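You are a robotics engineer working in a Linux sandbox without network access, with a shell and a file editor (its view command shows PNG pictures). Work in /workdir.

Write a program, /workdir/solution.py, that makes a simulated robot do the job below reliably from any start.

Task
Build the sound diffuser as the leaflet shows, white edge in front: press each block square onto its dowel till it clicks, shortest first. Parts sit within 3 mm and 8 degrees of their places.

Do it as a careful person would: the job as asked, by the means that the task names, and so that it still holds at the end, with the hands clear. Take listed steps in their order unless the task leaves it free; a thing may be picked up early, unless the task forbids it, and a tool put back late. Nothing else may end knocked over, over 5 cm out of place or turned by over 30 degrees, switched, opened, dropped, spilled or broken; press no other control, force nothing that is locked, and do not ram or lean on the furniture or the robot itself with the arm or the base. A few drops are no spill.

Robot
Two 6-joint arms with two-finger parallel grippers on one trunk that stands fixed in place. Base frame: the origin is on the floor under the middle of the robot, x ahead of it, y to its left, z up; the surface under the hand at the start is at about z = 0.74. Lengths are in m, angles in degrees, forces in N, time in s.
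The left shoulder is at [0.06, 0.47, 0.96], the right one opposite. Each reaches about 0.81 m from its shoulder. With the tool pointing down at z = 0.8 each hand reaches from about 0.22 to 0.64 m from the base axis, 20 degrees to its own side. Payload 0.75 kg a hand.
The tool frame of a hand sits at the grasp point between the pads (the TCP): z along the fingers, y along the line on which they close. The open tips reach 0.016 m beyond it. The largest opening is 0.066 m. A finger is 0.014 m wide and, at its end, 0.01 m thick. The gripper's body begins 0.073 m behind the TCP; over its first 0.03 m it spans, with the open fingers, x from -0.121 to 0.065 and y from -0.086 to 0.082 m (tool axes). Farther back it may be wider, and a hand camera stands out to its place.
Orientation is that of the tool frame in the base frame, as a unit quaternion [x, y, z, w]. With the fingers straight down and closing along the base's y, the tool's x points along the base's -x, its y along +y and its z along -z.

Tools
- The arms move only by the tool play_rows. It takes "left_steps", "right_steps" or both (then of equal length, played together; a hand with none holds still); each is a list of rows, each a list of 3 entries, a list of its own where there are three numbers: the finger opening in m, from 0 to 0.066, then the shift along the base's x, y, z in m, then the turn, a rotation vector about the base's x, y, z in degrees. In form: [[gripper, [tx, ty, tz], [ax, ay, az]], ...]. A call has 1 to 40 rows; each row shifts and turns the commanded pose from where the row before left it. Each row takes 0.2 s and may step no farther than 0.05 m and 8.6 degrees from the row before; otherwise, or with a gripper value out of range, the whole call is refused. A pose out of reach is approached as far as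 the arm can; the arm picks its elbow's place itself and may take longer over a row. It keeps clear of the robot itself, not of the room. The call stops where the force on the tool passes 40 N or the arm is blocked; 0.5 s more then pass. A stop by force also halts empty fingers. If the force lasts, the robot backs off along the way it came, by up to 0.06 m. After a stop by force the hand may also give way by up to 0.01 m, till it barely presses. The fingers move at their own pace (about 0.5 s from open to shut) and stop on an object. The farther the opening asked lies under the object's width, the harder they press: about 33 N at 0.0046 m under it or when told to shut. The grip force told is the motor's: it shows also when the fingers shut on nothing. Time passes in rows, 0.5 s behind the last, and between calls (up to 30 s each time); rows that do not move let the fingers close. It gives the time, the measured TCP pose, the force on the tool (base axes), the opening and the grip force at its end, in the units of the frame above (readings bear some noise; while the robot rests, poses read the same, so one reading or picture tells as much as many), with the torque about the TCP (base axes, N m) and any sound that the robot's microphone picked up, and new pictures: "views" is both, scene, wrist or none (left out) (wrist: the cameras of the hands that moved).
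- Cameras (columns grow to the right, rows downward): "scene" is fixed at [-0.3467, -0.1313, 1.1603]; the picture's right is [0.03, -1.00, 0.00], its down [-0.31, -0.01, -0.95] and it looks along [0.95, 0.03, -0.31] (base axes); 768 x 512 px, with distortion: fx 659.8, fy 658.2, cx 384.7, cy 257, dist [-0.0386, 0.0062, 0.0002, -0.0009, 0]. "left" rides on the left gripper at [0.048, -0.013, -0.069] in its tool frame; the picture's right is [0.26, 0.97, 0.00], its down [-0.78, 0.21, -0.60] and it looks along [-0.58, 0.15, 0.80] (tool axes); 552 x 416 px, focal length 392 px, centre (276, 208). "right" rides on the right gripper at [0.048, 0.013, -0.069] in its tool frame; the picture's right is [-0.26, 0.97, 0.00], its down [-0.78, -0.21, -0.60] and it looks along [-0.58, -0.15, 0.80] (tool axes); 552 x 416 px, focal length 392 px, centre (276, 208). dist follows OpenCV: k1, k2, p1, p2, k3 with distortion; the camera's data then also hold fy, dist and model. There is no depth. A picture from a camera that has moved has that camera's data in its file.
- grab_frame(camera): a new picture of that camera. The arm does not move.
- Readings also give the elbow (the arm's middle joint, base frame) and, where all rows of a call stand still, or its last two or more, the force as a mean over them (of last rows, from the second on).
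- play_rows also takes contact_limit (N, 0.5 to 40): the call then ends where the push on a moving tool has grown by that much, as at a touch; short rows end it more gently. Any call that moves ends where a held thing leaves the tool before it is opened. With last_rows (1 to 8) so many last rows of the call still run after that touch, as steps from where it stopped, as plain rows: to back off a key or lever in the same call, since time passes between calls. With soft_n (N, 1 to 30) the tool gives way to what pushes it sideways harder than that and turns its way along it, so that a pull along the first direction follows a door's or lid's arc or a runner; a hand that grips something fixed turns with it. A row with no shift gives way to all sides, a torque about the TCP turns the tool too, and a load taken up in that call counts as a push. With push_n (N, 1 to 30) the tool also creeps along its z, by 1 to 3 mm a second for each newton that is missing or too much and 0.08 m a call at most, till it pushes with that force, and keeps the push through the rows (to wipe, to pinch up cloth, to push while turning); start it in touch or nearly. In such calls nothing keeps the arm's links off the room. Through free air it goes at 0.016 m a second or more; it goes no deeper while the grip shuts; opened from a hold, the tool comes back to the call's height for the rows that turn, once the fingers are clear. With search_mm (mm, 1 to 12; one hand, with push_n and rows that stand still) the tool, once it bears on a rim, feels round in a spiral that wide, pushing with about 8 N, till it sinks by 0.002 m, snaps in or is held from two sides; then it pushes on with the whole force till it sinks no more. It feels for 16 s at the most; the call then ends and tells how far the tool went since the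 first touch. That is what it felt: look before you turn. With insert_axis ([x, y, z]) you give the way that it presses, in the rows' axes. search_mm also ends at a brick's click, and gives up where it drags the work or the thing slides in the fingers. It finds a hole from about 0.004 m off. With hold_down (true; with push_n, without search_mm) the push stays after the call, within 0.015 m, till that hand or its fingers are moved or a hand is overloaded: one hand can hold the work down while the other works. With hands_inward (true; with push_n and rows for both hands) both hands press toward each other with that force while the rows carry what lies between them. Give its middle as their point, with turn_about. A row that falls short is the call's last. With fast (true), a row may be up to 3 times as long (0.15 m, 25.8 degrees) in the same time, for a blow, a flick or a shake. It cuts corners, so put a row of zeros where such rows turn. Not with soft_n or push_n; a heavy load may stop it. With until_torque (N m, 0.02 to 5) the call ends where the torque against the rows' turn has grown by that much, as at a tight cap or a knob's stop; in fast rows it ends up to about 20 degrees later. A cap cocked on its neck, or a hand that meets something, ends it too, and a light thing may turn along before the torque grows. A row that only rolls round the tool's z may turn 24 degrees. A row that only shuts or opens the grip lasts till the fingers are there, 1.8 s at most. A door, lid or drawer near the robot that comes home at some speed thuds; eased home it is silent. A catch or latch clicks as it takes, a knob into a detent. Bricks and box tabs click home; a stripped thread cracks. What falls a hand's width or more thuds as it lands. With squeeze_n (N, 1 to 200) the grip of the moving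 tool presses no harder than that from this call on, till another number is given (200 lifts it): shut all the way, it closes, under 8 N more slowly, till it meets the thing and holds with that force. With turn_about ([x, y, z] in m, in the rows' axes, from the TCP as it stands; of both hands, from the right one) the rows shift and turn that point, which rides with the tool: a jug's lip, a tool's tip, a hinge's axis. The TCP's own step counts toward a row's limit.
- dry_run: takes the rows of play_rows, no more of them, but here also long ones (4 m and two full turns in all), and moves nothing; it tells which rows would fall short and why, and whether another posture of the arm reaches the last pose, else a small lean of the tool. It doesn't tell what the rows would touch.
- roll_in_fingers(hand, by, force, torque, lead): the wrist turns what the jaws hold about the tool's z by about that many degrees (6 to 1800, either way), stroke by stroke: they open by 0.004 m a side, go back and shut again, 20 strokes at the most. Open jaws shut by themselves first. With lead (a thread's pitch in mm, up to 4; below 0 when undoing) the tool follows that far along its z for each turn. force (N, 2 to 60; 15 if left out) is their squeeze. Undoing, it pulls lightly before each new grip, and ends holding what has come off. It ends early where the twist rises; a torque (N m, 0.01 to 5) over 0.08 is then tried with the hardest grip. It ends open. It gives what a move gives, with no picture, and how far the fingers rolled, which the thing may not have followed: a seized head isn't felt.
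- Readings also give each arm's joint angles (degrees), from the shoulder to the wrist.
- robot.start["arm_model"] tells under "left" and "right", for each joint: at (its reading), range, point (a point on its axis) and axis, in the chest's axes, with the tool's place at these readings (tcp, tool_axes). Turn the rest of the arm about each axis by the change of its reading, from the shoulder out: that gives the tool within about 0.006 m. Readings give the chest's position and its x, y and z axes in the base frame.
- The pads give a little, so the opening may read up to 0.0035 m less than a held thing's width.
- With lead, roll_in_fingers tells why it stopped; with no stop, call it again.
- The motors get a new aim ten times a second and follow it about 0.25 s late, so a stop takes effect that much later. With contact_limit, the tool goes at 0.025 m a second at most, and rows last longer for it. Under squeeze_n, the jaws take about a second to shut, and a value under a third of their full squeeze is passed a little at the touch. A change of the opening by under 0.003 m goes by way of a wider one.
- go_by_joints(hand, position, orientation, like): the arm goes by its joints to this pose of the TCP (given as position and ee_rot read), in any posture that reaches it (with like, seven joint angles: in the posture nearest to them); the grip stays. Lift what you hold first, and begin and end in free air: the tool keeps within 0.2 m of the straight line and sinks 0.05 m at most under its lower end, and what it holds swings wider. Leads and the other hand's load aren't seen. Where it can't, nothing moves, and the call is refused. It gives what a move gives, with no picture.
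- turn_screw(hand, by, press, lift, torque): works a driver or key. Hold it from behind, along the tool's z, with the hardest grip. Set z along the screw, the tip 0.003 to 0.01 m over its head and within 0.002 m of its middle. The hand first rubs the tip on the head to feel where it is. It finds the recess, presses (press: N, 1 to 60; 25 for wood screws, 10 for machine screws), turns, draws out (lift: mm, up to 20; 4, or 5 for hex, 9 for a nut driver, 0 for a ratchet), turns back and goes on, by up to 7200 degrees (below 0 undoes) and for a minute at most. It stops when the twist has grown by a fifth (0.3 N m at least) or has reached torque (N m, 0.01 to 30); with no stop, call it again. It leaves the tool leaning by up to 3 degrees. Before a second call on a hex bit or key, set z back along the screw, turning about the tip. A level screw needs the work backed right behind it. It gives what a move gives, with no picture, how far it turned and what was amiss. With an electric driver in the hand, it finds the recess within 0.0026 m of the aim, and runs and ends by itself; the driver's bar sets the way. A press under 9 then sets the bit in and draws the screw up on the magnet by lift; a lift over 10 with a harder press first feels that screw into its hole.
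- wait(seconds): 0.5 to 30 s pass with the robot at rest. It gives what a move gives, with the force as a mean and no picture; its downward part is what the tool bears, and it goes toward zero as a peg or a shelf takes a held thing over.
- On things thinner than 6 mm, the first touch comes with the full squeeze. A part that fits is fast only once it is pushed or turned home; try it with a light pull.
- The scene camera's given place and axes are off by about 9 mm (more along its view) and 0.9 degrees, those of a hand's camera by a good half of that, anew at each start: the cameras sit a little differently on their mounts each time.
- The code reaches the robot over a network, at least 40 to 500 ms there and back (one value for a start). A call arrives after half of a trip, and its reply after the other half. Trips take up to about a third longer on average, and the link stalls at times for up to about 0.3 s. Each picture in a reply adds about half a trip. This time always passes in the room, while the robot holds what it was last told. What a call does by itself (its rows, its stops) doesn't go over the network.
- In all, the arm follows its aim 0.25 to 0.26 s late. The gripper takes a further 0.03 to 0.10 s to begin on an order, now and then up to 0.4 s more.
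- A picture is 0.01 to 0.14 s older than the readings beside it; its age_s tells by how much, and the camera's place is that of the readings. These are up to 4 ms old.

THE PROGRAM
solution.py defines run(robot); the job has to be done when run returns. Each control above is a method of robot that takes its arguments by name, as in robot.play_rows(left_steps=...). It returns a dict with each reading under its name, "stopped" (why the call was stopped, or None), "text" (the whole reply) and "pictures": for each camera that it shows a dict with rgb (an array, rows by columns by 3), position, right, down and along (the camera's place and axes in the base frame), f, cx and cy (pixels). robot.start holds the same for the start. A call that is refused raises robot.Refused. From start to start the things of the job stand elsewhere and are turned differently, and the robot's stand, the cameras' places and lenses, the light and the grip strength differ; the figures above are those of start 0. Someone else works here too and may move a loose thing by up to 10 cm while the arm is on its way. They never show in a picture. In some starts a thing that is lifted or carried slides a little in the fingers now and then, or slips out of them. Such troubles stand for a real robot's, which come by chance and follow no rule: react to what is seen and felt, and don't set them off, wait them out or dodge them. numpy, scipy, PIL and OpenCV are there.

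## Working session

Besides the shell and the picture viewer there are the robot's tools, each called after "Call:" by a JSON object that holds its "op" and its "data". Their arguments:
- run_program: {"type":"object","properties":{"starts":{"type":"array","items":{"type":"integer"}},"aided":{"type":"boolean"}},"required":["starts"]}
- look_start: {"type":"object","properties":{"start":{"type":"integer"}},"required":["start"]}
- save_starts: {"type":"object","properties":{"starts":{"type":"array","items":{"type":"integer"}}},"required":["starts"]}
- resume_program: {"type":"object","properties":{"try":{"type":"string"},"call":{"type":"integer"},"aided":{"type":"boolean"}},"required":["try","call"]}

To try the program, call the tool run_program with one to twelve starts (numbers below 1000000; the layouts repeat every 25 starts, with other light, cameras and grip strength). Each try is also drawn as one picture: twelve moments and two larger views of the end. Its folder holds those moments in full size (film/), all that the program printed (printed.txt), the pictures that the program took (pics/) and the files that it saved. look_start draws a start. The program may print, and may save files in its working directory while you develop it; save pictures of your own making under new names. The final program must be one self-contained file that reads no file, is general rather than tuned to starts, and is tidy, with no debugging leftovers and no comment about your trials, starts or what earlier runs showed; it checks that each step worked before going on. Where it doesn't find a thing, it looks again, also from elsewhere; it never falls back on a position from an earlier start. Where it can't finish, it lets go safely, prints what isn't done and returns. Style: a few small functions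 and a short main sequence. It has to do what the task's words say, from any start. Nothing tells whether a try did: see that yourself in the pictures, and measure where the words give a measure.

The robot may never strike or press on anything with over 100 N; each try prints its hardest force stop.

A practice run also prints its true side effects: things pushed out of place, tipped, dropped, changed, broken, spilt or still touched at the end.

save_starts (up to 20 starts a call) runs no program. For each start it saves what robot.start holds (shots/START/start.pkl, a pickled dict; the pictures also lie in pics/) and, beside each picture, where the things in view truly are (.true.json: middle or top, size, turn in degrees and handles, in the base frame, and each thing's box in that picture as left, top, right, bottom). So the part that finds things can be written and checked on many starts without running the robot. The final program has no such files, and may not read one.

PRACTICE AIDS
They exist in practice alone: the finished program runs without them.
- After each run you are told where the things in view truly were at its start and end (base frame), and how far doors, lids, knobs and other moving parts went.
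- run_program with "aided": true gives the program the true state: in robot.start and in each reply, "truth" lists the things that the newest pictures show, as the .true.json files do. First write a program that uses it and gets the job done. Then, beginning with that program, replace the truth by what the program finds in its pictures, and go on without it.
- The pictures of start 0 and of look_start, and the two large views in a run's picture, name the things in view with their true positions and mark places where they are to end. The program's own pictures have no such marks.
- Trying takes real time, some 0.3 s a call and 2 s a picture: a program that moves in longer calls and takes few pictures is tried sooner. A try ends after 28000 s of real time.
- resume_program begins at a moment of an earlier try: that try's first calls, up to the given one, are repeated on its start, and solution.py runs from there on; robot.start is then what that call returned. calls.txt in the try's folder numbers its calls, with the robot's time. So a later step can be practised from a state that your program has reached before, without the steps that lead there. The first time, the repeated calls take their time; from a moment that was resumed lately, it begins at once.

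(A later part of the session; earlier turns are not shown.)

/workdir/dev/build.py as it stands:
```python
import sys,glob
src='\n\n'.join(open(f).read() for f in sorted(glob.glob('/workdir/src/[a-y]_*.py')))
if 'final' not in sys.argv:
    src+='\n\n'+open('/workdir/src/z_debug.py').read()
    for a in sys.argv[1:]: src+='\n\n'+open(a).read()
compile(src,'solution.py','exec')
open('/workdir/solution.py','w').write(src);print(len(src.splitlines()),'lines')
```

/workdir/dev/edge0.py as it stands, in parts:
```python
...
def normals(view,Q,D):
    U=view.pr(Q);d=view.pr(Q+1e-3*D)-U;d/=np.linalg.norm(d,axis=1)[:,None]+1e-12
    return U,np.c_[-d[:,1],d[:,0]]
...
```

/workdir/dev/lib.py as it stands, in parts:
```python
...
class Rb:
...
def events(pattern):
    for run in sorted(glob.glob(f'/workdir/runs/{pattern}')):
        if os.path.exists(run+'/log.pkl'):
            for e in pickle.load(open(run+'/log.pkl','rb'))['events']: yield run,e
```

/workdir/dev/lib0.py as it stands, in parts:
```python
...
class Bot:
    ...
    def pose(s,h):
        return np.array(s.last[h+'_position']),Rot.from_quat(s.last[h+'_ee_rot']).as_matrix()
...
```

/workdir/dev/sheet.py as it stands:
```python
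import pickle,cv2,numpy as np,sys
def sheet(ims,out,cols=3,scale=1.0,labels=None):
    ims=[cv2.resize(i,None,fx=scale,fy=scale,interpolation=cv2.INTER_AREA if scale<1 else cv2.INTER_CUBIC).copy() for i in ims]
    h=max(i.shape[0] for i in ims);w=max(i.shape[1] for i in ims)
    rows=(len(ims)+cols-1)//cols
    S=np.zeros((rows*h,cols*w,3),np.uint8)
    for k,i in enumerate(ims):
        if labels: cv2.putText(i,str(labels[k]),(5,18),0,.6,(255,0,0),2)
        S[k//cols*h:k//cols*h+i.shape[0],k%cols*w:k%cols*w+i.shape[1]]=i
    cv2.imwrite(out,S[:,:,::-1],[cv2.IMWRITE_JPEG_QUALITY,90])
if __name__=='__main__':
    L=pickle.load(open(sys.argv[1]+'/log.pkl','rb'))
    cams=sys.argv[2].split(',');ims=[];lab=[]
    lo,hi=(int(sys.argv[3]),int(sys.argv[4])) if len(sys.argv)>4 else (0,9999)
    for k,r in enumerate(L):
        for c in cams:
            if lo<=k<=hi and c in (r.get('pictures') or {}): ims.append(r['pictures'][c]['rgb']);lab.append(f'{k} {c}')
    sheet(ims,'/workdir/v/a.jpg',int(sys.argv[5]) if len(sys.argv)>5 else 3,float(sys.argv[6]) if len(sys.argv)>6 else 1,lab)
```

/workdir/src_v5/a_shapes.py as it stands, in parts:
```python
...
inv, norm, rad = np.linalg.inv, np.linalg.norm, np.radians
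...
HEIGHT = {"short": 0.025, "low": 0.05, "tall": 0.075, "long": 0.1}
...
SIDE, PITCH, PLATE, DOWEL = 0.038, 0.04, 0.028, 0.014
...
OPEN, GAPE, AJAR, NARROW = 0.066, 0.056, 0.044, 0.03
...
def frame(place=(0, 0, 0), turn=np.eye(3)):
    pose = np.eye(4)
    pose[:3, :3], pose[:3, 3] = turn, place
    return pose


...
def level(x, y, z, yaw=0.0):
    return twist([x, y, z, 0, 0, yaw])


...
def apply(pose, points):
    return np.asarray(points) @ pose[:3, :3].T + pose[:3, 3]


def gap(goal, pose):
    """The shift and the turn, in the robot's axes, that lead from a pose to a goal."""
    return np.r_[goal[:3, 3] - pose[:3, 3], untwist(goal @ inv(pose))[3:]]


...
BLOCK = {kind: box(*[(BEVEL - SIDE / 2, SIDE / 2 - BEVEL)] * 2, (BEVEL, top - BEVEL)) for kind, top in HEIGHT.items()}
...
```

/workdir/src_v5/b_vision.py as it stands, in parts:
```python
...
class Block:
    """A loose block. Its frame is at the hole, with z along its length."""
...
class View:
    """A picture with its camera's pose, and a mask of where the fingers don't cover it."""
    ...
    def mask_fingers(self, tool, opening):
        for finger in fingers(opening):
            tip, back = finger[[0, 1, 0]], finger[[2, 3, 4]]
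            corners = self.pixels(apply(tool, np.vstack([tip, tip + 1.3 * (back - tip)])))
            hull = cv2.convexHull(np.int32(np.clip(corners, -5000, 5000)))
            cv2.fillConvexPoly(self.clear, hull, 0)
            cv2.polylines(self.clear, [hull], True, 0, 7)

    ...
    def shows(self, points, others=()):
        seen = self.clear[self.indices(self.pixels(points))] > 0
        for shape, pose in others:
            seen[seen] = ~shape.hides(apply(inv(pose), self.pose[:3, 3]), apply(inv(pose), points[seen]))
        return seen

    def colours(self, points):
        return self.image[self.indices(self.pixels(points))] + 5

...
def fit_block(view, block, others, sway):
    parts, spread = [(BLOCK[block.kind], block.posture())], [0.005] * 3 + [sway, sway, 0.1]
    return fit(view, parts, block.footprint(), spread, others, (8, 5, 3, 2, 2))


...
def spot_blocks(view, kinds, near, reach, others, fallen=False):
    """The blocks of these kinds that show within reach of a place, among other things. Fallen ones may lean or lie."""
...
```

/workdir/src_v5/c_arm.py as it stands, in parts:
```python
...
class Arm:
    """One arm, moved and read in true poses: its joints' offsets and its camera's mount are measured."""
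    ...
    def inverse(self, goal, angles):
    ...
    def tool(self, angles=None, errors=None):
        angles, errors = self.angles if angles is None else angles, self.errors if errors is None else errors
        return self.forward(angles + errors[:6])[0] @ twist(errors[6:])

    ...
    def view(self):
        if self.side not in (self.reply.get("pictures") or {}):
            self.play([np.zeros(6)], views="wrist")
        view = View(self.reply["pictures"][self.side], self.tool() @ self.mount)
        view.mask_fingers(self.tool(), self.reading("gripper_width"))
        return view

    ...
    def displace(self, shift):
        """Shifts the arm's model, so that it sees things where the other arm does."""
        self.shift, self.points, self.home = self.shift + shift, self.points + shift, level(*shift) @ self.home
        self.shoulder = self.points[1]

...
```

Call:
{"op": "run_program", "data": {"starts": [400,403,405,407,408,410,411,413,414,416,421,424]}}

```text
start 400: the program ran to its end; ended at 1001 s after 544 calls; force stops 0; side effects: none; picture: runs/032_start400/film.png
truly, at the start (base frame, m): diffuser base middle [0.588, -0.196, 0.761], turned -36.0 degrees; low block middle [0.346, 0.076, 0.774], turned -47.0 degrees; short block middle [0.296, 0.029, 0.761], turned -47.0 degrees; tall block middle [0.396, 0.124, 0.786], turned -47.0 degrees; short block middle [0.343, -0.021, 0.761], turned -47.0 degrees; long block middle [0.446, 0.171, 0.799], turned -47.0 degrees; low block middle [0.393, 0.026, 0.774], turned -47.0 degrees; long block middle [0.494, 0.121, 0.799], turned -47.0 degrees; short block middle [0.39, -0.071, 0.761], turned -47.0 degrees; tall block middle [0.443, 0.073, 0.786], turned -47.0 degrees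; long block middle [0.541, 0.07, 0.799], turned -47.0 degrees; tall block middle [0.491, 0.023, 0.786], turned -47.0 degrees; tall block middle [0.538, -0.027, 0.786], turned -47.0 degrees; low block middle [0.44, -0.024, 0.774], turned -47.0 degrees; short block middle [0.437, -0.122, 0.761], turned -47.0 degrees; low block middle [0.488, -0.074, 0.774], turned -47.0 degrees
truly, at the end (base frame, m): diffuser base middle [0.587, -0.197, 0.761], turned -37.0 degrees; low block middle [0.503, -0.209, 0.793], turned -37.0 degrees; short block middle [0.535, -0.233, 0.781], turned -127.0 degrees; tall block middle [0.575, -0.113, 0.806], turned -37.0 degrees; short block middle [0.599, -0.281, 0.781], turned -37.0 degrees; long block middle [0.527, -0.177, 0.818], turned -37.0 degrees; low block middle [0.671, -0.184, 0.793], turned -37.0 degrees; long block middle [0.615, -0.193, 0.818], turned -37.0 degrees; short block middle [0.551, -0.145, 0.781], turned -37.0 degrees; tall block middle [0.647, -0.216, 0.806], turned -37.0 degrees; long block middle [0.623, -0.249, 0.818], turned -37.0 degrees; tall block middle [0.567, -0.257, 0.806], turned -37.0 degrees; tall block middle [0.583, -0.169, 0.806], turned -37.0 degrees; low block middle [0.591, -0.225, 0.793], turned -37.0 degrees; short block middle [0.639, -0.16, 0.781], turned -37.0 degrees; low block middle [0.607, -0.137, 0.793], turned -37.0 degrees
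15 of 15 blocks are pressed on.

start 403: the program ran to its end; ended at 1240 s after 608 calls; force stops 0; side effects: none; picture: runs/032_start403/film.png
truly, at the start (base frame, m): diffuser base middle [0.588, -0.136, 0.761], turned -51.0 degrees; low block middle [0.35, 0.149, 0.774], turned -46.0 degrees; short block middle [0.301, 0.101, 0.761], turned -46.0 degrees; tall block middle [0.4, 0.197, 0.786], turned -46.0 degrees; short block middle [0.349, 0.051, 0.761], turned -46.0 degrees; long block middle [0.449, 0.245, 0.799], turned -46.0 degrees; low block middle [0.398, 0.099, 0.774], turned -46.0 degrees; long block middle [0.497, 0.195, 0.799], turned -46.0 degrees; short block middle [0.397, 0.002, 0.761], turned -46.0 degrees; tall block middle [0.448, 0.147, 0.786], turned -46.0 degrees; long block middle [0.546, 0.146, 0.799], turned -46.0 degrees; tall block middle [0.496, 0.098, 0.786], turned -46.0 degrees; tall block middle [0.544, 0.048, 0.786], turned -46.0 degrees; low block middle [0.447, 0.05, 0.774], turned -46.0 degrees; short block middle [0.445, -0.048, 0.761], turned -46.0 degrees; low block middle [0.495, 0.0, 0.774], turned -46.0 degrees
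truly, at the end (base frame, m): diffuser base middle [0.587, -0.136, 0.761], turned -50.0 degrees; low block middle [0.62, -0.082, 0.793], turned -50.0 degrees; short block middle [0.646, -0.113, 0.781], turned -50.0 degrees; tall block middle [0.554, -0.19, 0.806], turned -141.0 degrees; short block middle [0.528, -0.159, 0.781], turned -140.0 degrees; long block middle [0.533, -0.103, 0.818], turned -50.0 degrees; low block middle [0.503, -0.129, 0.793], turned -50.0 degrees; long block middle [0.61, -0.195, 0.818], turned -51.0 degrees; short block middle [0.58, -0.221, 0.781], turned -50.0 degrees; tall block middle [0.59, -0.108, 0.806], turned -141.0 degrees; long block middle [0.615, -0.139, 0.818], turned -51.0 degrees; tall block middle [0.641, -0.169, 0.806], turned -50.0 degrees; tall block middle [0.595, -0.052, 0.806], turned -50.0 degrees; low block middle [0.585, -0.164, 0.793], turned -50.0 degrees; short block middle [0.564, -0.077, 0.781], turned -50.0 degrees; low block middle [0.672, -0.144, 0.793], turned -50.0 degrees
15 of 15 blocks are pressed on.

start 405: the program ran to its end; ended at 1532 s after 781 calls; force stops 0; side effects: none; picture: runs/032_start405/film.png
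truly, at the start (base frame, m): diffuser base middle [0.549, -0.02, 0.761], turned -41.0 degrees; low block middle [0.302, 0.236, 0.774], turned -45.0 degrees; short block middle [0.253, 0.187, 0.761], turned -45.0 degrees; tall block middle [0.351, 0.285, 0.786], turned -45.0 degrees; short block middle [0.302, 0.139, 0.761], turned -45.0 degrees; long block middle [0.4, 0.334, 0.799], turned -45.0 degrees; low block middle [0.351, 0.187, 0.774], turned -45.0 degrees; long block middle [0.448, 0.285, 0.799], turned -45.0 degrees; short block middle [0.351, 0.09, 0.761], turned -45.0 degrees; tall block middle [0.4, 0.236, 0.786], turned -45.0 degrees; long block middle [0.497, 0.236, 0.799], turned -45.0 degrees; tall block middle [0.448, 0.187, 0.786], turned -45.0 degrees; tall block middle [0.497, 0.139, 0.786], turned -45.0 degrees; low block middle [0.4, 0.139, 0.774], turned -45.0 degrees; short block middle [0.4, 0.041, 0.761], turned -45.0 degrees; low block middle [0.448, 0.09, 0.774], turned -45.0 degrees
truly, at the end (base frame, m): diffuser base middle [0.53, -0.042, 0.761], turned -45.0 degrees; low block middle [0.445, -0.042, 0.793], turned -135.0 degrees; short block middle [0.473, -0.07, 0.781], turned -136.0 degrees; tall block middle [0.586, -0.071, 0.806], turned -135.0 degrees; short block middle [0.529, -0.127, 0.781], turned -46.0 degrees; long block middle [0.473, -0.014, 0.818], turned -45.0 degrees; low block middle [0.529, -0.071, 0.793], turned -135.0 degrees; long block middle [0.558, -0.099, 0.818], turned -46.0 degrees; short block middle [0.502, 0.014, 0.781], turned -45.0 degrees; tall block middle [0.53, -0.014, 0.806], turned -136.0 degrees; long block middle [0.558, -0.042, 0.818], turned -46.0 degrees; tall block middle [0.501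, -0.099, 0.806], turned -135.0 degrees; tall block middle [0.53, 0.043, 0.806], turned -45.0 degrees; low block middle [0.558, 0.014, 0.793], turned -46.0 degrees; short block middle [0.586, -0.014, 0.781], turned -46.0 degrees; low block middle [0.614, -0.043, 0.793], turned -46.0 degrees
Trouble: a low block is not where it was
Trouble: a tall block is not where it was
Trouble: a block seems to have been moved
Trouble: the block is not in the fingers
15 of 15 blocks are pressed on.

start 407: the program ran to its end; ended at 1260 s after 570 calls; force stops 0; side effects: none; picture: runs/032_start407/film.png
truly, at the start (base frame, m): diffuser base middle [0.554, -0.149, 0.761], turned -49.0 degrees; low block middle [0.337, 0.13, 0.774], turned -45.0 degrees; short block middle [0.289, 0.081, 0.761], turned -45.0 degrees; tall block middle [0.386, 0.179, 0.786], turned -45.0 degrees; short block middle [0.337, 0.033, 0.761], turned -45.0 degrees; long block middle [0.435, 0.228, 0.799], turned -45.0 degrees; low block middle [0.386, 0.081, 0.774], turned -45.0 degrees; long block middle [0.484, 0.179, 0.799], turned -45.0 degrees; short block middle [0.386, -0.016, 0.761], turned -45.0 degrees; tall block middle [0.435, 0.13, 0.786], turned -45.0 degrees; long block middle [0.532, 0.13, 0.799], turned -45.0 degrees; tall block middle [0.484, 0.081, 0.786], turned -45.0 degrees; tall block middle [0.532, 0.033, 0.786], turned -45.0 degrees; low block middle [0.435, 0.033, 0.774], turned -45.0 degrees; short block middle [0.431, -0.057, 0.761], turned 71.0 degrees; low block middle [0.484, -0.016, 0.774], turned -45.0 degrees
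truly, at the end (base frame, m): diffuser base middle [0.554, -0.148, 0.761], turned -49.0 degrees; low block middle [0.469, -0.142, 0.793], turned -49.0 degrees; short block middle [0.53, -0.09, 0.781], turned -49.0 degrees; tall block middle [0.556, -0.12, 0.806], turned -140.0 degrees; short block middle [0.613, -0.124, 0.781], turned -49.0 degrees; long block middle [0.435, 0.228, 0.799], turned -45.0 degrees; low block middle [0.552, -0.177, 0.793], turned -49.0 degrees; long block middle [0.582, -0.15, 0.818], turned -49.0 degrees; short block middle [0.496, -0.173, 0.781], turned -139.0 degrees; tall block middle [0.522, -0.203, 0.806], turned -139.0 degrees; long block middle [0.533, 0.13, 0.799], turned -45.0 degrees; tall block middle [0.608, -0.181, 0.806], turned -49.0 degrees; tall block middle [0.56, -0.064, 0.806], turned -50.0 degrees; low block middle [0.586, -0.094, 0.793], turned -49.0 degrees; short block middle [0.548, -0.233, 0.781], turned 131.0 degrees; low block middle [0.639, -0.154, 0.793], turned -49.0 degrees
Trouble: a tall block is not where it was
Trouble: a block seems to have been moved
Trouble: a long block is not where it was
Trouble: a block seems to have been moved
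Trouble: a long block is not where it was
Trouble: a long block is not where it was
Trouble: a long block is not where it was
Trouble: a long block is not where it was
Trouble: a long block is not where it was
Trouble: a long block is not where it was
Trouble: a long block is not where it was
Not done: the long block in row 3 from the back, column 1.
Not done: the long block in row 3 from the back, column 4.
13 of 15 blocks are pressed on.

start 408: the program ran to its end; ended at 1421 s after 707 calls; force stops 0; side effects: none; picture: runs/032_start408/film.png
truly, at the start (base frame, m): diffuser base middle [0.634, -0.081, 0.761], turned -33.0 degrees; low block middle [0.375, 0.17, 0.774], turned -44.0 degrees; short block middle [0.327, 0.121, 0.761], turned -44.0 degrees; tall block middle [0.423, 0.22, 0.786], turned -44.0 degrees; short block middle [0.376, 0.073, 0.761], turned -44.0 degrees; long block middle [0.472, 0.269, 0.799], turned -44.0 degrees; low block middle [0.424, 0.122, 0.774], turned -44.0 degrees; long block middle [0.521, 0.221, 0.799], turned -44.0 degrees; short block middle [0.425, 0.024, 0.761], turned -44.0 degrees; tall block middle [0.473, 0.171, 0.786], turned -44.0 degrees; long block middle [0.57, 0.172, 0.799], turned -44.0 degrees; tall block middle [0.522, 0.123, 0.786], turned -44.0 degrees; tall block middle [0.571, 0.075, 0.786], turned -44.0 degrees; low block middle [0.474, 0.074, 0.774], turned -44.0 degrees; short block middle [0.475, -0.024, 0.761], turned -44.0 degrees; low block middle [0.523, 0.025, 0.774], turned -44.0 degrees
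truly, at the end (base frame, m): diffuser base middle [0.602, -0.115, 0.761], turned -44.0 degrees; low block middle [0.517, -0.116, 0.793], turned -134.0 degrees; short block middle [0.546, -0.144, 0.781], turned -134.0 degrees; tall block middle [0.6, -0.03, 0.806], turned -44.0 degrees; short block middle [0.658, -0.085, 0.781], turned -44.0 degrees; long block middle [0.545, -0.087, 0.818], turned -44.0 degrees; low block middle [0.602, -0.143, 0.793], turned -44.0 degrees; long block middle [0.631, -0.171, 0.818], turned -44.0 degrees; short block middle [0.603, -0.199, 0.781], turned -44.0 degrees; tall block middle [0.601, -0.086, 0.806], turned -134.0 degrees; long block middle [0.63, -0.114, 0.818], turned -44.0 degrees; tall block middle [0.575, -0.172, 0.806], turned -134.0 degrees; tall block middle [0.659, -0.142, 0.806], turned -45.0 degrees; low block middle [0.687, -0.113, 0.793], turned -44.0 degrees; short block middle [0.572, -0.059, 0.781], turned -44.0 degrees; low block middle [0.629, -0.057, 0.793], turned -44.0 degrees
Trouble: the left hand has come down on something
Trouble: no short block can be brought to its dowel
15 of 15 blocks are pressed on.

start 410: the program ran to its end; ended at 1051 s after 505 calls; force stops 0; side effects: none; picture: runs/032_start410/film.png
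truly, at the start (base frame, m): diffuser base middle [0.555, -0.228, 0.761], turned -47.0 degrees; low block middle [0.337, 0.059, 0.774], turned -45.0 degrees; short block middle [0.288, 0.011, 0.761], turned -45.0 degrees; tall block middle [0.386, 0.108, 0.786], turned -45.0 degrees; short block middle [0.337, -0.038, 0.761], turned -45.0 degrees; long block middle [0.435, 0.157, 0.799], turned -45.0 degrees; low block middle [0.386, 0.011, 0.774], turned -45.0 degrees; long block middle [0.484, 0.108, 0.799], turned -45.0 degrees; short block middle [0.386, -0.087, 0.761], turned -45.0 degrees; tall block middle [0.435, 0.059, 0.786], turned -45.0 degrees; long block middle [0.532, 0.059, 0.799], turned -45.0 degrees; tall block middle [0.484, 0.011, 0.786], turned -45.0 degrees; tall block middle [0.532, -0.038, 0.786], turned -45.0 degrees; low block middle [0.435, -0.038, 0.774], turned -45.0 degrees; short block middle [0.435, -0.136, 0.761], turned -45.0 degrees; low block middle [0.484, -0.087, 0.774], turned -45.0 degrees
truly, at the end (base frame, m): diffuser base middle [0.556, -0.228, 0.761], turned -47.0 degrees; low block middle [0.471, -0.225, 0.793], turned -48.0 degrees; short block middle [0.498, -0.254, 0.781], turned -137.0 degrees; tall block middle [0.525, -0.284, 0.806], turned -47.0 degrees; short block middle [0.553, -0.313, 0.781], turned -47.0 degrees; long block middle [0.5, -0.198, 0.818], turned -47.0 degrees; low block middle [0.555, -0.256, 0.793], turned -47.0 degrees; long block middle [0.582, -0.286, 0.818], turned -47.0 degrees; short block middle [0.529, -0.171, 0.781], turned -47.0 degrees; tall block middle [0.556, -0.2, 0.806], turned -47.0 degrees; long block middle [0.584, -0.229, 0.818], turned -47.0 degrees; tall block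 middle [0.611, -0.258, 0.806], turned -47.0 degrees; tall block middle [0.558, -0.143, 0.806], turned -47.0 degrees; low block middle [0.586, -0.173, 0.793], turned -47.0 degrees; short block middle [0.613, -0.202, 0.781], turned -47.0 degrees; low block middle [0.64, -0.231, 0.793], turned -47.0 degrees
15 of 15 blocks are pressed on.

start 411: the program ran to its end; ended at 996 s after 524 calls; force stops 0; side effects: none; picture: runs/032_start411/film.png
truly, at the start (base frame, m): diffuser base middle [0.602, -0.192, 0.761], turned -48.0 degrees; low block middle [0.337, 0.059, 0.774], turned -45.0 degrees; short block middle [0.288, 0.011, 0.761], turned -45.0 degrees; tall block middle [0.386, 0.108, 0.786], turned -45.0 degrees; short block middle [0.337, -0.038, 0.761], turned -45.0 degrees; long block middle [0.435, 0.157, 0.799], turned -45.0 degrees; low block middle [0.386, 0.011, 0.774], turned -45.0 degrees; long block middle [0.484, 0.108, 0.799], turned -45.0 degrees; short block middle [0.386, -0.087, 0.761], turned -45.0 degrees; tall block middle [0.435, 0.059, 0.786], turned -45.0 degrees; long block middle [0.532, 0.059, 0.799], turned -45.0 degrees; tall block middle [0.484, 0.011, 0.786], turned -45.0 degrees; tall block middle [0.532, -0.038, 0.786], turned -45.0 degrees; low block middle [0.435, -0.038, 0.774], turned -45.0 degrees; short block middle [0.435, -0.136, 0.761], turned -45.0 degrees; low block middle [0.484, -0.087, 0.774], turned -45.0 degrees
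truly, at the end (base frame, m): diffuser base middle [0.602, -0.192, 0.761], turned -48.0 degrees; low block middle [0.633, -0.137, 0.793], turned -49.0 degrees; short block middle [0.544, -0.217, 0.781], turned -138.0 degrees; tall block middle [0.571, -0.247, 0.806], turned -49.0 degrees; short block middle [0.597, -0.276, 0.781], turned -48.0 degrees; long block middle [0.547, -0.16, 0.818], turned -48.0 degrees; low block middle [0.517, -0.187, 0.793], turned -49.0 degrees; long block middle [0.627, -0.25, 0.818], turned -48.0 degrees; short block middle [0.577, -0.134, 0.781], turned -48.0 degrees; tall block middle [0.604, -0.163, 0.806], turned -49.0 degrees; long block middle [0.63, -0.193, 0.818], turned -48.0 degrees; tall block middle [0.657, -0.223, 0.806], turned -48.0 degrees; tall block middle [0.607, -0.107, 0.806], turned -49.0 degrees; low block middle [0.6, -0.22, 0.793], turned -48.0 degrees; short block middle [0.66, -0.167, 0.781], turned -138.0 degrees; low block middle [0.687, -0.197, 0.793], turned -49.0 degrees
Trouble: a low block is not where it was
Trouble: the block is not in the fingers
15 of 15 blocks are pressed on.

start 413: the program ran to its end; ended at 1470 s after 715 calls; force stops 0; side effects: none; picture: runs/032_start413/film.png
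truly, at the start (base frame, m): diffuser base middle [0.573, -0.083, 0.761], turned -51.0 degrees; low block middle [0.337, 0.201, 0.774], turned -45.0 degrees; short block middle [0.288, 0.152, 0.761], turned -45.0 degrees; tall block middle [0.386, 0.25, 0.786], turned -45.0 degrees; short block middle [0.337, 0.103, 0.761], turned -45.0 degrees; long block middle [0.435, 0.298, 0.799], turned -45.0 degrees; low block middle [0.386, 0.152, 0.774], turned -45.0 degrees; long block middle [0.484, 0.25, 0.799], turned -45.0 degrees; short block middle [0.386, 0.054, 0.761], turned -45.0 degrees; tall block middle [0.435, 0.201, 0.786], turned -45.0 degrees; long block middle [0.532, 0.201, 0.799], turned -45.0 degrees; tall block middle [0.484, 0.152, 0.786], turned -45.0 degrees; tall block middle [0.532, 0.103, 0.786], turned -45.0 degrees; low block middle [0.435, 0.103, 0.774], turned -45.0 degrees; short block middle [0.435, 0.006, 0.761], turned -45.0 degrees; low block middle [0.484, 0.054, 0.774], turned -45.0 degrees
truly, at the end (base frame, m): diffuser base middle [0.574, -0.083, 0.761], turned -50.0 degrees; low block middle [0.489, -0.074, 0.793], turned -141.0 degrees; short block middle [0.515, -0.105, 0.781], turned -51.0 degrees; tall block middle [0.627, -0.116, 0.806], turned -141.0 degrees; short block middle [0.566, -0.167, 0.781], turned -51.0 degrees; long block middle [0.52, -0.049, 0.818], turned -51.0 degrees; low block middle [0.571, -0.111, 0.793], turned -141.0 degrees; long block middle [0.596, -0.142, 0.818], turned -51.0 degrees; short block middle [0.633, -0.06, 0.781], turned -51.0 degrees; tall block middle [0.576, -0.054, 0.806], turned -141.0 degrees; long block middle [0.602, -0.085, 0.818], turned -51.0 degrees; tall block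 middle [0.54, -0.136, 0.806], turned -140.0 degrees; tall block middle [0.582, 0.002, 0.806], turned -50.0 degrees; low block middle [0.607, -0.029, 0.793], turned -51.0 degrees; short block middle [0.551, -0.024, 0.781], turned -51.0 degrees; low block middle [0.658, -0.091, 0.793], turned -51.0 degrees
15 of 15 blocks are pressed on.

start 414: the program ran to its end; ended at 1495 s after 724 calls; force stops 0; side effects: none; picture: runs/032_start414/film.png
truly, at the start (base frame, m): diffuser base middle [0.54, -0.032, 0.761], turned -35.0 degrees; low block middle [0.302, 0.236, 0.774], turned -45.0 degrees; short block middle [0.253, 0.187, 0.761], turned -45.0 degrees; tall block middle [0.351, 0.285, 0.786], turned -45.0 degrees; short block middle [0.302, 0.139, 0.761], turned -45.0 degrees; long block middle [0.4, 0.334, 0.799], turned -45.0 degrees; low block middle [0.351, 0.187, 0.774], turned -45.0 degrees; long block middle [0.448, 0.285, 0.799], turned -45.0 degrees; short block middle [0.351, 0.09, 0.761], turned -45.0 degrees; tall block middle [0.4, 0.236, 0.786], turned -45.0 degrees; long block middle [0.497, 0.236, 0.799], turned -45.0 degrees; tall block middle [0.448, 0.187, 0.786], turned -45.0 degrees; tall block middle [0.497, 0.139, 0.786], turned -45.0 degrees; low block middle [0.4, 0.139, 0.774], turned -45.0 degrees; short block middle [0.412, 0.04, 0.761], turned 134.0 degrees; low block middle [0.448, 0.09, 0.774], turned -45.0 degrees
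truly, at the end (base frame, m): diffuser base middle [0.542, -0.031, 0.761], turned -35.0 degrees; low block middle [0.459, -0.046, 0.793], turned -125.0 degrees; short block middle [0.492, -0.068, 0.781], turned 55.0 degrees; tall block middle [0.603, -0.048, 0.806], turned -125.0 degrees; short block middle [0.557, -0.114, 0.781], turned -35.0 degrees; long block middle [0.482, -0.013, 0.818], turned -35.0 degrees; low block middle [0.547, -0.058, 0.793], turned -125.0 degrees; long block middle [0.58, -0.081, 0.818], turned -35.0 degrees; short block middle [0.593, 0.007, 0.781], turned -35.0 degrees; tall block middle [0.537, -0.003, 0.806], turned -125.0 degrees; long block middle [0.57, -0.026, 0.818], turned -35.0 degrees; tall block middle [0.524, -0.091, 0.806], turned -125.0 degrees; tall block middle [0.527, 0.053, 0.806], turned -35.0 degrees; low block middle [0.626, -0.016, 0.793], turned -35.0 degrees; short block middle [0.504, 0.02, 0.781], turned 145.0 degrees; low block middle [0.56, 0.03, 0.793], turned -35.0 degrees
15 of 15 blocks are pressed on.

start 416: the program ran to its end; ended at 1361 s after 723 calls; force stops 0; side effects: none; picture: runs/032_start416/film.png
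truly, at the start (base frame, m): diffuser base middle [0.599, -0.045, 0.761], turned -34.0 degrees; low block middle [0.345, 0.219, 0.774], turned -47.0 degrees; short block middle [0.295, 0.172, 0.761], turned -47.0 degrees; tall block middle [0.396, 0.266, 0.786], turned -47.0 degrees; short block middle [0.342, 0.121, 0.761], turned -47.0 degrees; long block middle [0.447, 0.312, 0.799], turned -47.0 degrees; low block middle [0.392, 0.168, 0.774], turned -47.0 degrees; long block middle [0.494, 0.262, 0.799], turned -47.0 degrees; short block middle [0.388, 0.071, 0.761], turned -47.0 degrees; tall block middle [0.443, 0.215, 0.786], turned -47.0 degrees; long block middle [0.54, 0.211, 0.799], turned -47.0 degrees; tall block middle [0.49, 0.164, 0.786], turned -47.0 degrees; tall block middle [0.537, 0.114, 0.786], turned -47.0 degrees; low block middle [0.439, 0.117, 0.774], turned -47.0 degrees; short block middle [0.435, 0.02, 0.761], turned -47.0 degrees; low block middle [0.486, 0.067, 0.774], turned -47.0 degrees
truly, at the end (base frame, m): diffuser base middle [0.572, -0.072, 0.761], turned -42.0 degrees; low block middle [0.487, -0.077, 0.793], turned -132.0 degrees; short block middle [0.517, -0.104, 0.781], turned -131.0 degrees; tall block middle [0.63, -0.097, 0.806], turned -132.0 degrees; short block middle [0.577, -0.157, 0.781], turned -42.0 degrees; long block middle [0.514, -0.047, 0.818], turned -42.0 degrees; low block middle [0.574, -0.1, 0.793], turned -132.0 degrees; long block middle [0.604, -0.127, 0.818], turned -42.0 degrees; short block middle [0.627, -0.041, 0.781], turned -42.0 degrees; tall block middle [0.57, -0.044, 0.806], turned -132.0 degrees; long block middle [0.6, -0.071, 0.818], turned -42.0 degrees; tall block middle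 [0.547, -0.13, 0.806], turned -132.0 degrees; tall block middle [0.567, 0.013, 0.806], turned -42.0 degrees; low block middle [0.597, -0.014, 0.793], turned -42.0 degrees; short block middle [0.541, -0.017, 0.781], turned -42.0 degrees; low block middle [0.657, -0.067, 0.793], turned -42.0 degrees
Trouble: the right hand has come down on something
15 of 15 blocks are pressed on.

start 421: the program ran to its end; ended at 1608 s after 847 calls; force stops 0; side effects: none; picture: runs/032_start421/film.png
truly, at the start (base frame, m): diffuser base middle [0.593, -0.046, 0.761], turned -50.0 degrees; low block middle [0.373, 0.236, 0.774], turned -45.0 degrees; short block middle [0.324, 0.187, 0.761], turned -45.0 degrees; tall block middle [0.421, 0.285, 0.786], turned -45.0 degrees; short block middle [0.373, 0.139, 0.761], turned -45.0 degrees; long block middle [0.47, 0.334, 0.799], turned -45.0 degrees; low block middle [0.421, 0.187, 0.774], turned -45.0 degrees; long block middle [0.519, 0.285, 0.799], turned -45.0 degrees; short block middle [0.402, 0.081, 0.761], turned 43.0 degrees; tall block middle [0.47, 0.236, 0.786], turned -45.0 degrees; long block middle [0.568, 0.236, 0.799], turned -45.0 degrees; tall block middle [0.519, 0.187, 0.786], turned -45.0 degrees; tall block middle [0.568, 0.139, 0.786], turned -45.0 degrees; low block middle [0.47, 0.139, 0.774], turned -45.0 degrees; short block middle [0.47, 0.041, 0.761], turned -45.0 degrees; low block middle [0.519, 0.09, 0.774], turned -45.0 degrees
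truly, at the end (base frame, m): diffuser base middle [0.562, -0.074, 0.761], turned -53.0 degrees; low block middle [0.558, -0.102, 0.793], turned -143.0 degrees; short block middle [0.502, -0.095, 0.781], turned 37.0 degrees; tall block middle [0.615, -0.11, 0.806], turned -142.0 degrees; short block middle [0.551, -0.158, 0.781], turned -53.0 degrees; long block middle [0.51, -0.038, 0.818], turned -53.0 degrees; low block middle [0.478, -0.063, 0.793], turned -143.0 degrees; long block middle [0.583, -0.134, 0.818], turned 37.0 degrees; short block middle [0.542, -0.014, 0.781], turned 37.0 degrees; tall block middle [0.566, -0.046, 0.806], turned -143.0 degrees; long block middle [0.59, -0.078, 0.818], turned -53.0 degrees; tall block middle [0.527, -0.126, 0.806], turned -143.0 degrees; tall block middle [0.574, 0.01, 0.806], turned -53.0 degrees; low block middle [0.598, -0.022, 0.793], turned -143.0 degrees; short block middle [0.622, -0.054, 0.781], turned -53.0 degrees; low block middle [0.646, -0.086, 0.793], turned -53.0 degrees
Trouble: the block is not in the fingers
Trouble: the block is not in the fingers
Trouble: the block is not in the fingers
15 of 15 blocks are pressed on.

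start 424: the program ran to its end; ended at 1201 s after 672 calls; force stops 0; side effects: none; picture: runs/032_start424/film.png
truly, at the start (base frame, m): diffuser base middle [0.568, -0.082, 0.761], turned -39.0 degrees; low block middle [0.337, 0.201, 0.774], turned -45.0 degrees; short block middle [0.288, 0.152, 0.761], turned -45.0 degrees; tall block middle [0.386, 0.25, 0.786], turned -45.0 degrees; short block middle [0.337, 0.103, 0.761], turned -45.0 degrees; long block middle [0.435, 0.298, 0.799], turned -45.0 degrees; low block middle [0.386, 0.152, 0.774], turned -45.0 degrees; long block middle [0.484, 0.25, 0.799], turned -45.0 degrees; short block middle [0.386, 0.054, 0.761], turned -45.0 degrees; tall block middle [0.435, 0.201, 0.786], turned -45.0 degrees; long block middle [0.532, 0.201, 0.799], turned -45.0 degrees; tall block middle [0.484, 0.152, 0.786], turned -45.0 degrees; tall block middle [0.532, 0.103, 0.786], turned -45.0 degrees; low block middle [0.435, 0.103, 0.774], turned -45.0 degrees; short block middle [0.435, 0.006, 0.761], turned -45.0 degrees; low block middle [0.484, 0.054, 0.774], turned -45.0 degrees
truly, at the end (base frame, m): diffuser base middle [0.568, -0.082, 0.761], turned -38.0 degrees; low block middle [0.484, -0.092, 0.793], turned 51.0 degrees; short block middle [0.515, -0.117, 0.781], turned -128.0 degrees; tall block middle [0.628, -0.103, 0.806], turned -129.0 degrees; short block middle [0.578, -0.166, 0.781], turned -38.0 degrees; long block middle [0.509, -0.06, 0.818], turned -39.0 degrees; low block middle [0.571, -0.11, 0.793], turned -39.0 degrees; long block middle [0.603, -0.135, 0.818], turned -39.0 degrees; short block middle [0.621, -0.047, 0.781], turned -39.0 degrees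; tall block middle [0.547, -0.141, 0.806], turned -128.0 degrees; long block middle [0.596, -0.079, 0.818], turned -39.0 degrees; tall block middle [0.565, -0.054, 0.806], turned -129.0 degrees; tall block middle [0.558, 0.002, 0.806], turned -38.0 degrees; low block middle [0.59, -0.022, 0.793], turned -38.0 degrees; short block middle [0.533, -0.029, 0.781], turned -38.0 degrees; low block middle [0.652, -0.072, 0.793], turned -38.0 degrees
15 of 15 blocks are pressed on.
```

```bash
cd /workdir/runs/032_start407; python - <<'E'
import json,glob,os
out=[]
for f in sorted(glob.glob('pics/*_*.json')):
    if 'true' in f or 'scene' in f: continue
    d=json.load(open(f));p=d['position']
    n=os.path.basename(f).split('_')
    if int(n[0])>330: out.append(f"{int(n[0])}{n[1][0]}:{p[2]*100:.0f}")
print(' '.join(out))
E
```

```text
336r:88 342r:90 343r:101 346r:89 354r:94 374l:102 376l:92 389l:90 398r:91 400r:103 402r:90 403r:95 406r:97 407r:105 408r:106 411r:91 412r:103 414r:90 421r:99 426r:97 449r:90 450r:100 453r:89 462r:94 480l:104 484r:96 485r:105 487r:105 489l:94 500l:92 509r:92 511r:104 512r:92 513r:96 516r:97 517r:105 518r:105 519r:93 520r:104 522r:91 529r:101 553l:104 557r:96 559r:105 560r:105 562l:93 563l:96 567r:96 568r:105 569r:105 571l:94 573l:96 577r:96 578r:105 579r:105 581l:93 582l:96 586r:96 587r:105 589r:105 591l:93 592l:96 596r:96 597r:105 598r:105 600l:93 601l:96 606r:96 607r:105 608r:105 610l:93 611l:96 615r:96 616r:105 617r:105 620l:92 621l:96
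```

```bash
cd /workdir/runs/032_start407/pics; python - <<'E'
import cv2,numpy as np
N=['400_right','402_right','403_right','553_left','562_left','563_left']
ims=[cv2.putText(cv2.imread(n+'.png'),n,(5,20),0,.7,(0,255,0),2) for n in N]
cv2.imwrite('/workdir/v/a.jpg',np.vstack([np.hstack(ims[:3]),np.hstack(ims[3:])]))
E
```

```text
(no output)
```

View /workdir/v/a.jpg

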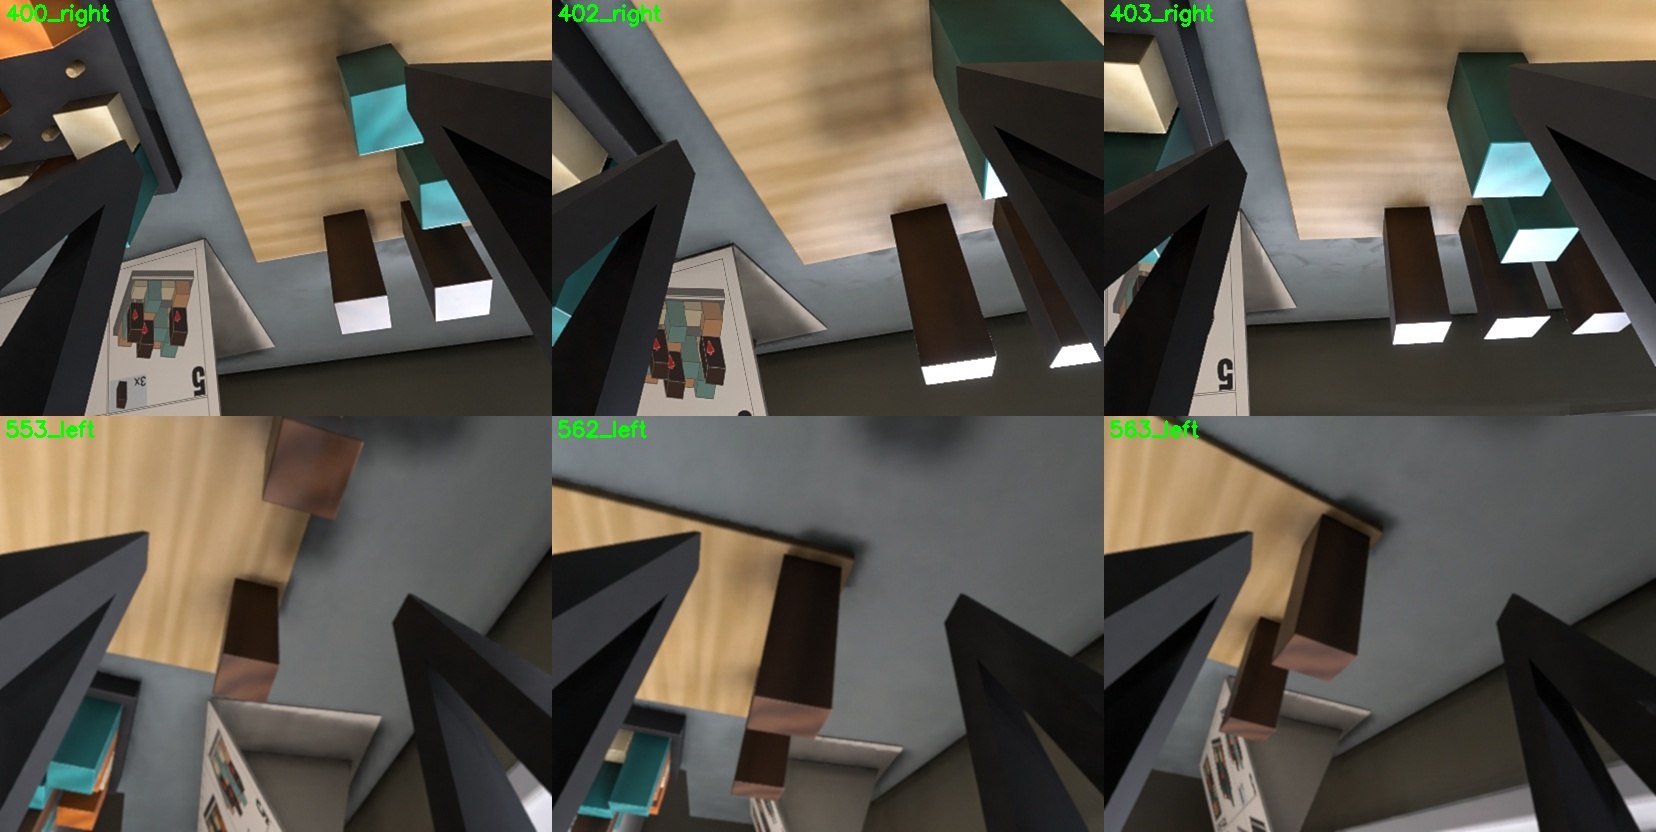

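```bash
cd /workdir; python dev/build.py
```

```text
1561 lines
```

Call:
{"op": "run_program", "data": {"starts": [407,408,416]}}

```text
start 407: the program ran to its end; ended at 1156 s after 602 calls; force stops 0; side effects: none; picture: runs/033_start407/film.png
truly, at the start (base frame, m): diffuser base middle [0.554, -0.149, 0.761], turned -49.0 degrees; low block middle [0.337, 0.13, 0.774], turned -45.0 degrees; short block middle [0.289, 0.081, 0.761], turned -45.0 degrees; tall block middle [0.386, 0.179, 0.786], turned -45.0 degrees; short block middle [0.337, 0.033, 0.761], turned -45.0 degrees; long block middle [0.435, 0.228, 0.799], turned -45.0 degrees; low block middle [0.386, 0.081, 0.774], turned -45.0 degrees; long block middle [0.484, 0.179, 0.799], turned -45.0 degrees; short block middle [0.386, -0.016, 0.761], turned -45.0 degrees; tall block middle [0.435, 0.13, 0.786], turned -45.0 degrees; long block middle [0.532, 0.13, 0.799], turned -45.0 degrees; tall block middle [0.484, 0.081, 0.786], turned -45.0 degrees; tall block middle [0.532, 0.033, 0.786], turned -45.0 degrees; low block middle [0.435, 0.033, 0.774], turned -45.0 degrees; short block middle [0.431, -0.057, 0.761], turned 71.0 degrees; low block middle [0.484, -0.016, 0.774], turned -45.0 degrees
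truly, at the end (base frame, m): diffuser base middle [0.553, -0.149, 0.761], turned -49.0 degrees; low block middle [0.469, -0.143, 0.793], turned -49.0 degrees; short block middle [0.529, -0.09, 0.781], turned -49.0 degrees; tall block middle [0.521, -0.203, 0.806], turned -139.0 degrees; short block middle [0.612, -0.125, 0.781], turned -49.0 degrees; long block middle [0.499, -0.116, 0.818], turned -49.0 degrees; low block middle [0.551, -0.177, 0.793], turned -49.0 degrees; long block middle [0.578, -0.207, 0.818], turned -49.0 degrees; short block middle [0.495, -0.173, 0.781], turned -139.0 degrees; tall block middle [0.555, -0.12, 0.806], turned -140.0 degrees; long block middle [0.582, -0.151, 0.818], turned -49.0 degrees; tall block middle [0.608, -0.181, 0.806], turned -49.0 degrees; tall block middle [0.559, -0.064, 0.806], turned -49.0 degrees; low block middle [0.586, -0.094, 0.793], turned -49.0 degrees; short block middle [0.547, -0.233, 0.781], turned 130.0 degrees; low block middle [0.638, -0.155, 0.793], turned -49.0 degrees
15 of 15 blocks are pressed on.

start 408: the program ran to its end; ended at 1475 s after 701 calls; force stops 0; side effects: none; picture: runs/033_start408/film.png
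truly, at the start (base frame, m): diffuser base middle [0.634, -0.081, 0.761], turned -33.0 degrees; low block middle [0.375, 0.17, 0.774], turned -44.0 degrees; short block middle [0.327, 0.121, 0.761], turned -44.0 degrees; tall block middle [0.423, 0.22, 0.786], turned -44.0 degrees; short block middle [0.376, 0.073, 0.761], turned -44.0 degrees; long block middle [0.472, 0.269, 0.799], turned -44.0 degrees; low block middle [0.424, 0.122, 0.774], turned -44.0 degrees; long block middle [0.521, 0.221, 0.799], turned -44.0 degrees; short block middle [0.425, 0.024, 0.761], turned -44.0 degrees; tall block middle [0.473, 0.171, 0.786], turned -44.0 degrees; long block middle [0.57, 0.172, 0.799], turned -44.0 degrees; tall block middle [0.522, 0.123, 0.786], turned -44.0 degrees; tall block middle [0.571, 0.075, 0.786], turned -44.0 degrees; low block middle [0.474, 0.074, 0.774], turned -44.0 degrees; short block middle [0.475, -0.024, 0.761], turned -44.0 degrees; low block middle [0.523, 0.025, 0.774], turned -44.0 degrees
truly, at the end (base frame, m): diffuser base middle [0.601, -0.114, 0.761], turned -44.0 degrees; low block middle [0.516, -0.115, 0.793], turned -134.0 degrees; short block middle [0.545, -0.143, 0.781], turned -134.0 degrees; tall block middle [0.6, -0.029, 0.806], turned -134.0 degrees; short block middle [0.657, -0.085, 0.781], turned -44.0 degrees; long block middle [0.544, -0.087, 0.818], turned -44.0 degrees; low block middle [0.602, -0.142, 0.793], turned -44.0 degrees; long block middle [0.631, -0.17, 0.818], turned -44.0 degrees; short block middle [0.603, -0.199, 0.781], turned -44.0 degrees; tall block middle [0.574, -0.171, 0.806], turned -134.0 degrees; long block middle [0.629, -0.113, 0.818], turned -44.0 degrees; tall block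 middle [0.658, -0.141, 0.806], turned -134.0 degrees; tall block middle [0.601, -0.086, 0.806], turned -44.0 degrees; low block middle [0.686, -0.112, 0.793], turned -44.0 degrees; short block middle [0.572, -0.058, 0.781], turned -44.0 degrees; low block middle [0.628, -0.057, 0.793], turned -44.0 degrees
Trouble: no short block can be brought to its dowel
15 of 15 blocks are pressed on.

start 416: the program ran to its end; ended at 1440 s after 730 calls; force stops 0; side effects: none; picture: runs/033_start416/film.png
truly, at the start (base frame, m): diffuser base middle [0.599, -0.045, 0.761], turned -34.0 degrees; low block middle [0.345, 0.219, 0.774], turned -47.0 degrees; short block middle [0.295, 0.172, 0.761], turned -47.0 degrees; tall block middle [0.396, 0.266, 0.786], turned -47.0 degrees; short block middle [0.342, 0.121, 0.761], turned -47.0 degrees; long block middle [0.447, 0.312, 0.799], turned -47.0 degrees; low block middle [0.392, 0.168, 0.774], turned -47.0 degrees; long block middle [0.494, 0.262, 0.799], turned -47.0 degrees; short block middle [0.388, 0.071, 0.761], turned -47.0 degrees; tall block middle [0.443, 0.215, 0.786], turned -47.0 degrees; long block middle [0.54, 0.211, 0.799], turned -47.0 degrees; tall block middle [0.49, 0.164, 0.786], turned -47.0 degrees; tall block middle [0.537, 0.114, 0.786], turned -47.0 degrees; low block middle [0.439, 0.117, 0.774], turned -47.0 degrees; short block middle [0.435, 0.02, 0.761], turned -47.0 degrees; low block middle [0.486, 0.067, 0.774], turned -47.0 degrees
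truly, at the end (base frame, m): diffuser base middle [0.573, -0.074, 0.761], turned -42.0 degrees; low block middle [0.488, -0.079, 0.793], turned -132.0 degrees; short block middle [0.518, -0.105, 0.781], turned -131.0 degrees; tall block middle [0.631, -0.099, 0.806], turned -132.0 degrees; short block middle [0.577, -0.159, 0.781], turned -42.0 degrees; long block middle [0.515, -0.049, 0.818], turned -42.0 degrees; low block middle [0.574, -0.102, 0.793], turned -132.0 degrees; long block middle [0.604, -0.129, 0.818], turned -42.0 degrees; short block middle [0.628, -0.043, 0.781], turned -42.0 degrees; tall block middle [0.571, -0.046, 0.806], turned -132.0 degrees; long block middle [0.601, -0.073, 0.818], turned -42.0 degrees; tall block middle [0.547, -0.132, 0.806], turned -133.0 degrees; tall block middle [0.568, 0.011, 0.806], turned -42.0 degrees; low block middle [0.598, -0.016, 0.793], turned -42.0 degrees; short block middle [0.541, -0.019, 0.781], turned -42.0 degrees; low block middle [0.657, -0.07, 0.793], turned -42.0 degrees
Trouble: a tall block is not where it was
15 of 15 blocks are pressed on.
```

```bash
cd /workdir/dev; cat > t_407.py <<'E'
from lib import *
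ev=[e for r,e in events('033_start407')]
rb=Rb(7)
def view_of(run,name):
    side=name.split('_')[1];d=json.load(open(f'/workdir/runs/{run}/pics/{name}.json'))
    e=[e for e in ev if e['side']==side][-1]
    arm=Arm(rb,side);p0=rb.start['pictures'][side]
    cam=lambda p: frame(p['position'],Rotation.from_matrix(np.transpose([p['right'],p['down'],p['along']])).as_matrix())
    nominal=inv(arm.tool())@cam(p0)
    arm.displace(e['shift']);read=level(*e['shift'])@cam(d)@inv(nominal)
    arm.angles=arm.inverse(read,e['angles']);arm.errors=e['errors']
    d['rgb']=cv2.imread(f'/workdir/runs/{run}/pics/{name}.png')[:,:,::-1]
    v=View(d,arm.tool()@e['mount']);v.mask_fingers(arm.tool(),OPEN);return v
def reds(view,kind,pose):
    shape, half = BLOCK[kind], np.array([SIDE, SIDE, HEIGHT[kind]]) / 2
    sight, out = apply(inv(pose), view.pose[:3, 3]) - half * (0, 0, 1), []
    for normal in shape.normals[shape.normals @ sight > 0.25 * norm(sight)]:
        patch = np.array(list(product((-0.6, 0, 0.6), repeat=3))) * (1 - abs(normal)) + normal
        points = apply(pose, half * (patch + (0, 0, 1)))
        c = view.colours(points[view.shows(points)])
        if len(c) > 8: out.append((round(float(np.log(np.median(c[:, 0] / c[:, 1]))),2),np.median(c,0).astype(int).tolist()))
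    return out
if __name__=='__main__':
    longs=[p for k,p in [e for e in ev if e['blocks']][5]['blocks'] if k=='long']
    far=max(longs,key=lambda p:p[1,3]);print(far[:3,3])
    for n in ['480_left','487_left','489_left','553_left','562_left','563_left','571_left','573_left','620_left']:
        v=view_of('032_start407',n)
        for p in longs:
            if p is far or n[:3] in('480','487','489'):
                s=fit_block(v,Block('long',p),[],0.01)
                if s.count: print(n,'q %.2f'%s.quality,gap(s.pose,p)[:3]*1000,reds(v,'long',s.pose),[(b.kind,round(b.quality,2)) for b in spot_blocks(v,['long'],p[:3,3],.02,[])])
E
python t_407.py
```

```text
[0.42 0.24 0.75]
480_left q 0.91 [-6.4  -0.78 -0.3 ] [(0.3, [86, 57, 49]), (0.33, [29, 21, 14])] [('long', np.float32(0.9))]
480_left q 0.85 [-4.45 -1.47 -1.09] [(0.3, [85, 63, 53])] [('long', np.float32(0.86))]
480_left q 0.77 [-6.07  1.28  2.13] [(0.31, [106, 76, 69]), (0.31, [78, 60, 53])] [('long', np.float32(0.75))]Traceback (most recent call last):
  File "/workdir/dev/t_407.py", line 27, in <module>
    v=view_of('032_start407',n)
  File "/workdir/dev/t_407.py", line 5, in view_of
    side=name.split('_')[1];d=json.load(open(f'/workdir/runs/{run}/pics/{name}.json'))
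                                        ~~~~^^^^^^^^^^^^^^^^^^^^^^^^^^^^^^^^^^^^^^^^^
FileNotFoundError: [Errno 2] No such file or directory: '/workdir/runs/032_start407/pics/487_left.json'
```

```bash
cd /workdir/dev; sed -i "s/'487_left',//; s/'480_left',/'511_right','512_right','513_right',/; s/('480','487','489')/('511','512','513')/" t_407.py; python t_407.py
```

```text
[0.42 0.24 0.75]
511_right q 0.04 [-1.63 -0.75 -2.72] [(-0.04, [97, 101, 101]), (0.12, [173, 149, 130])] []
511_right q 0.98 [-0.11 -0.24  0.06] [(0.03, [203, 197, 206]), (0.38, [47, 31, 20])] [('long', np.float32(0.98))]
512_right q 0.08 [-3.25 -0.05 -1.18] [(0.06, [53, 49, 42]), (-0.02, [104, 108, 109])] []
512_right q 0.96 [ 0.59 -1.81  0.79] [(0.01, [259, 256, 253]), (0.38, [48, 33, 22])] [('long', np.float32(0.96))]
513_right q 0.12 [1.28 3.86 0.48] [(0.05, [41, 39, 32]), (-0.03, [108, 112, 114]), (-0.03, [112, 117, 120])] []
513_right q 0.75 [-0.15 -1.61  1.01] [(-0.0, [237, 237, 250]), (0.33, [50, 35, 27]), (0.36, [44, 30, 23])] []
513_right q 0.95 [ 0.55 -1.67  1.12] [(0.0, [259, 259, 256]), (0.37, [50, 34, 23])] [('long', np.float32(0.94))]
489_left q 0.92 [-2.34  0.44  0.16] [(0.31, [82, 61, 52])] [('long', np.float32(0.92))]
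553_left q 0.87 [-4.52 -1.88 -0.34] [(0.29, [91, 66, 58])] [('long', np.float32(0.88))]
562_left q 0.95 [-4.71 -2.3  -0.1 ] [(0.3, [117, 87, 75]), (0.29, [30, 22, 18])] [('long', np.float32(0.95))]
563_left q 0.92 [-4.23 -2.11 -1.22] [(0.28, [116, 87, 78]), (0.3, [28, 20, 17])] [('long', np.float32(0.91))]
571_left q 0.95 [-4.33 -2.3  -0.6 ] [(0.29, [112, 84, 71]), (0.27, [28, 22, 17])] [('long', np.float32(0.95))]
573_left q 0.91 [-4.63 -2.22 -1.23] [(0.28, [121, 92, 83]), (0.3, [29, 21, 17])] [('long', np.float32(0.91))]
620_left q 0.95 [-0.69 -0.14  0.1 ] [(0.22, [83, 67, 52]), (0.29, [54, 40, 32])] []
```

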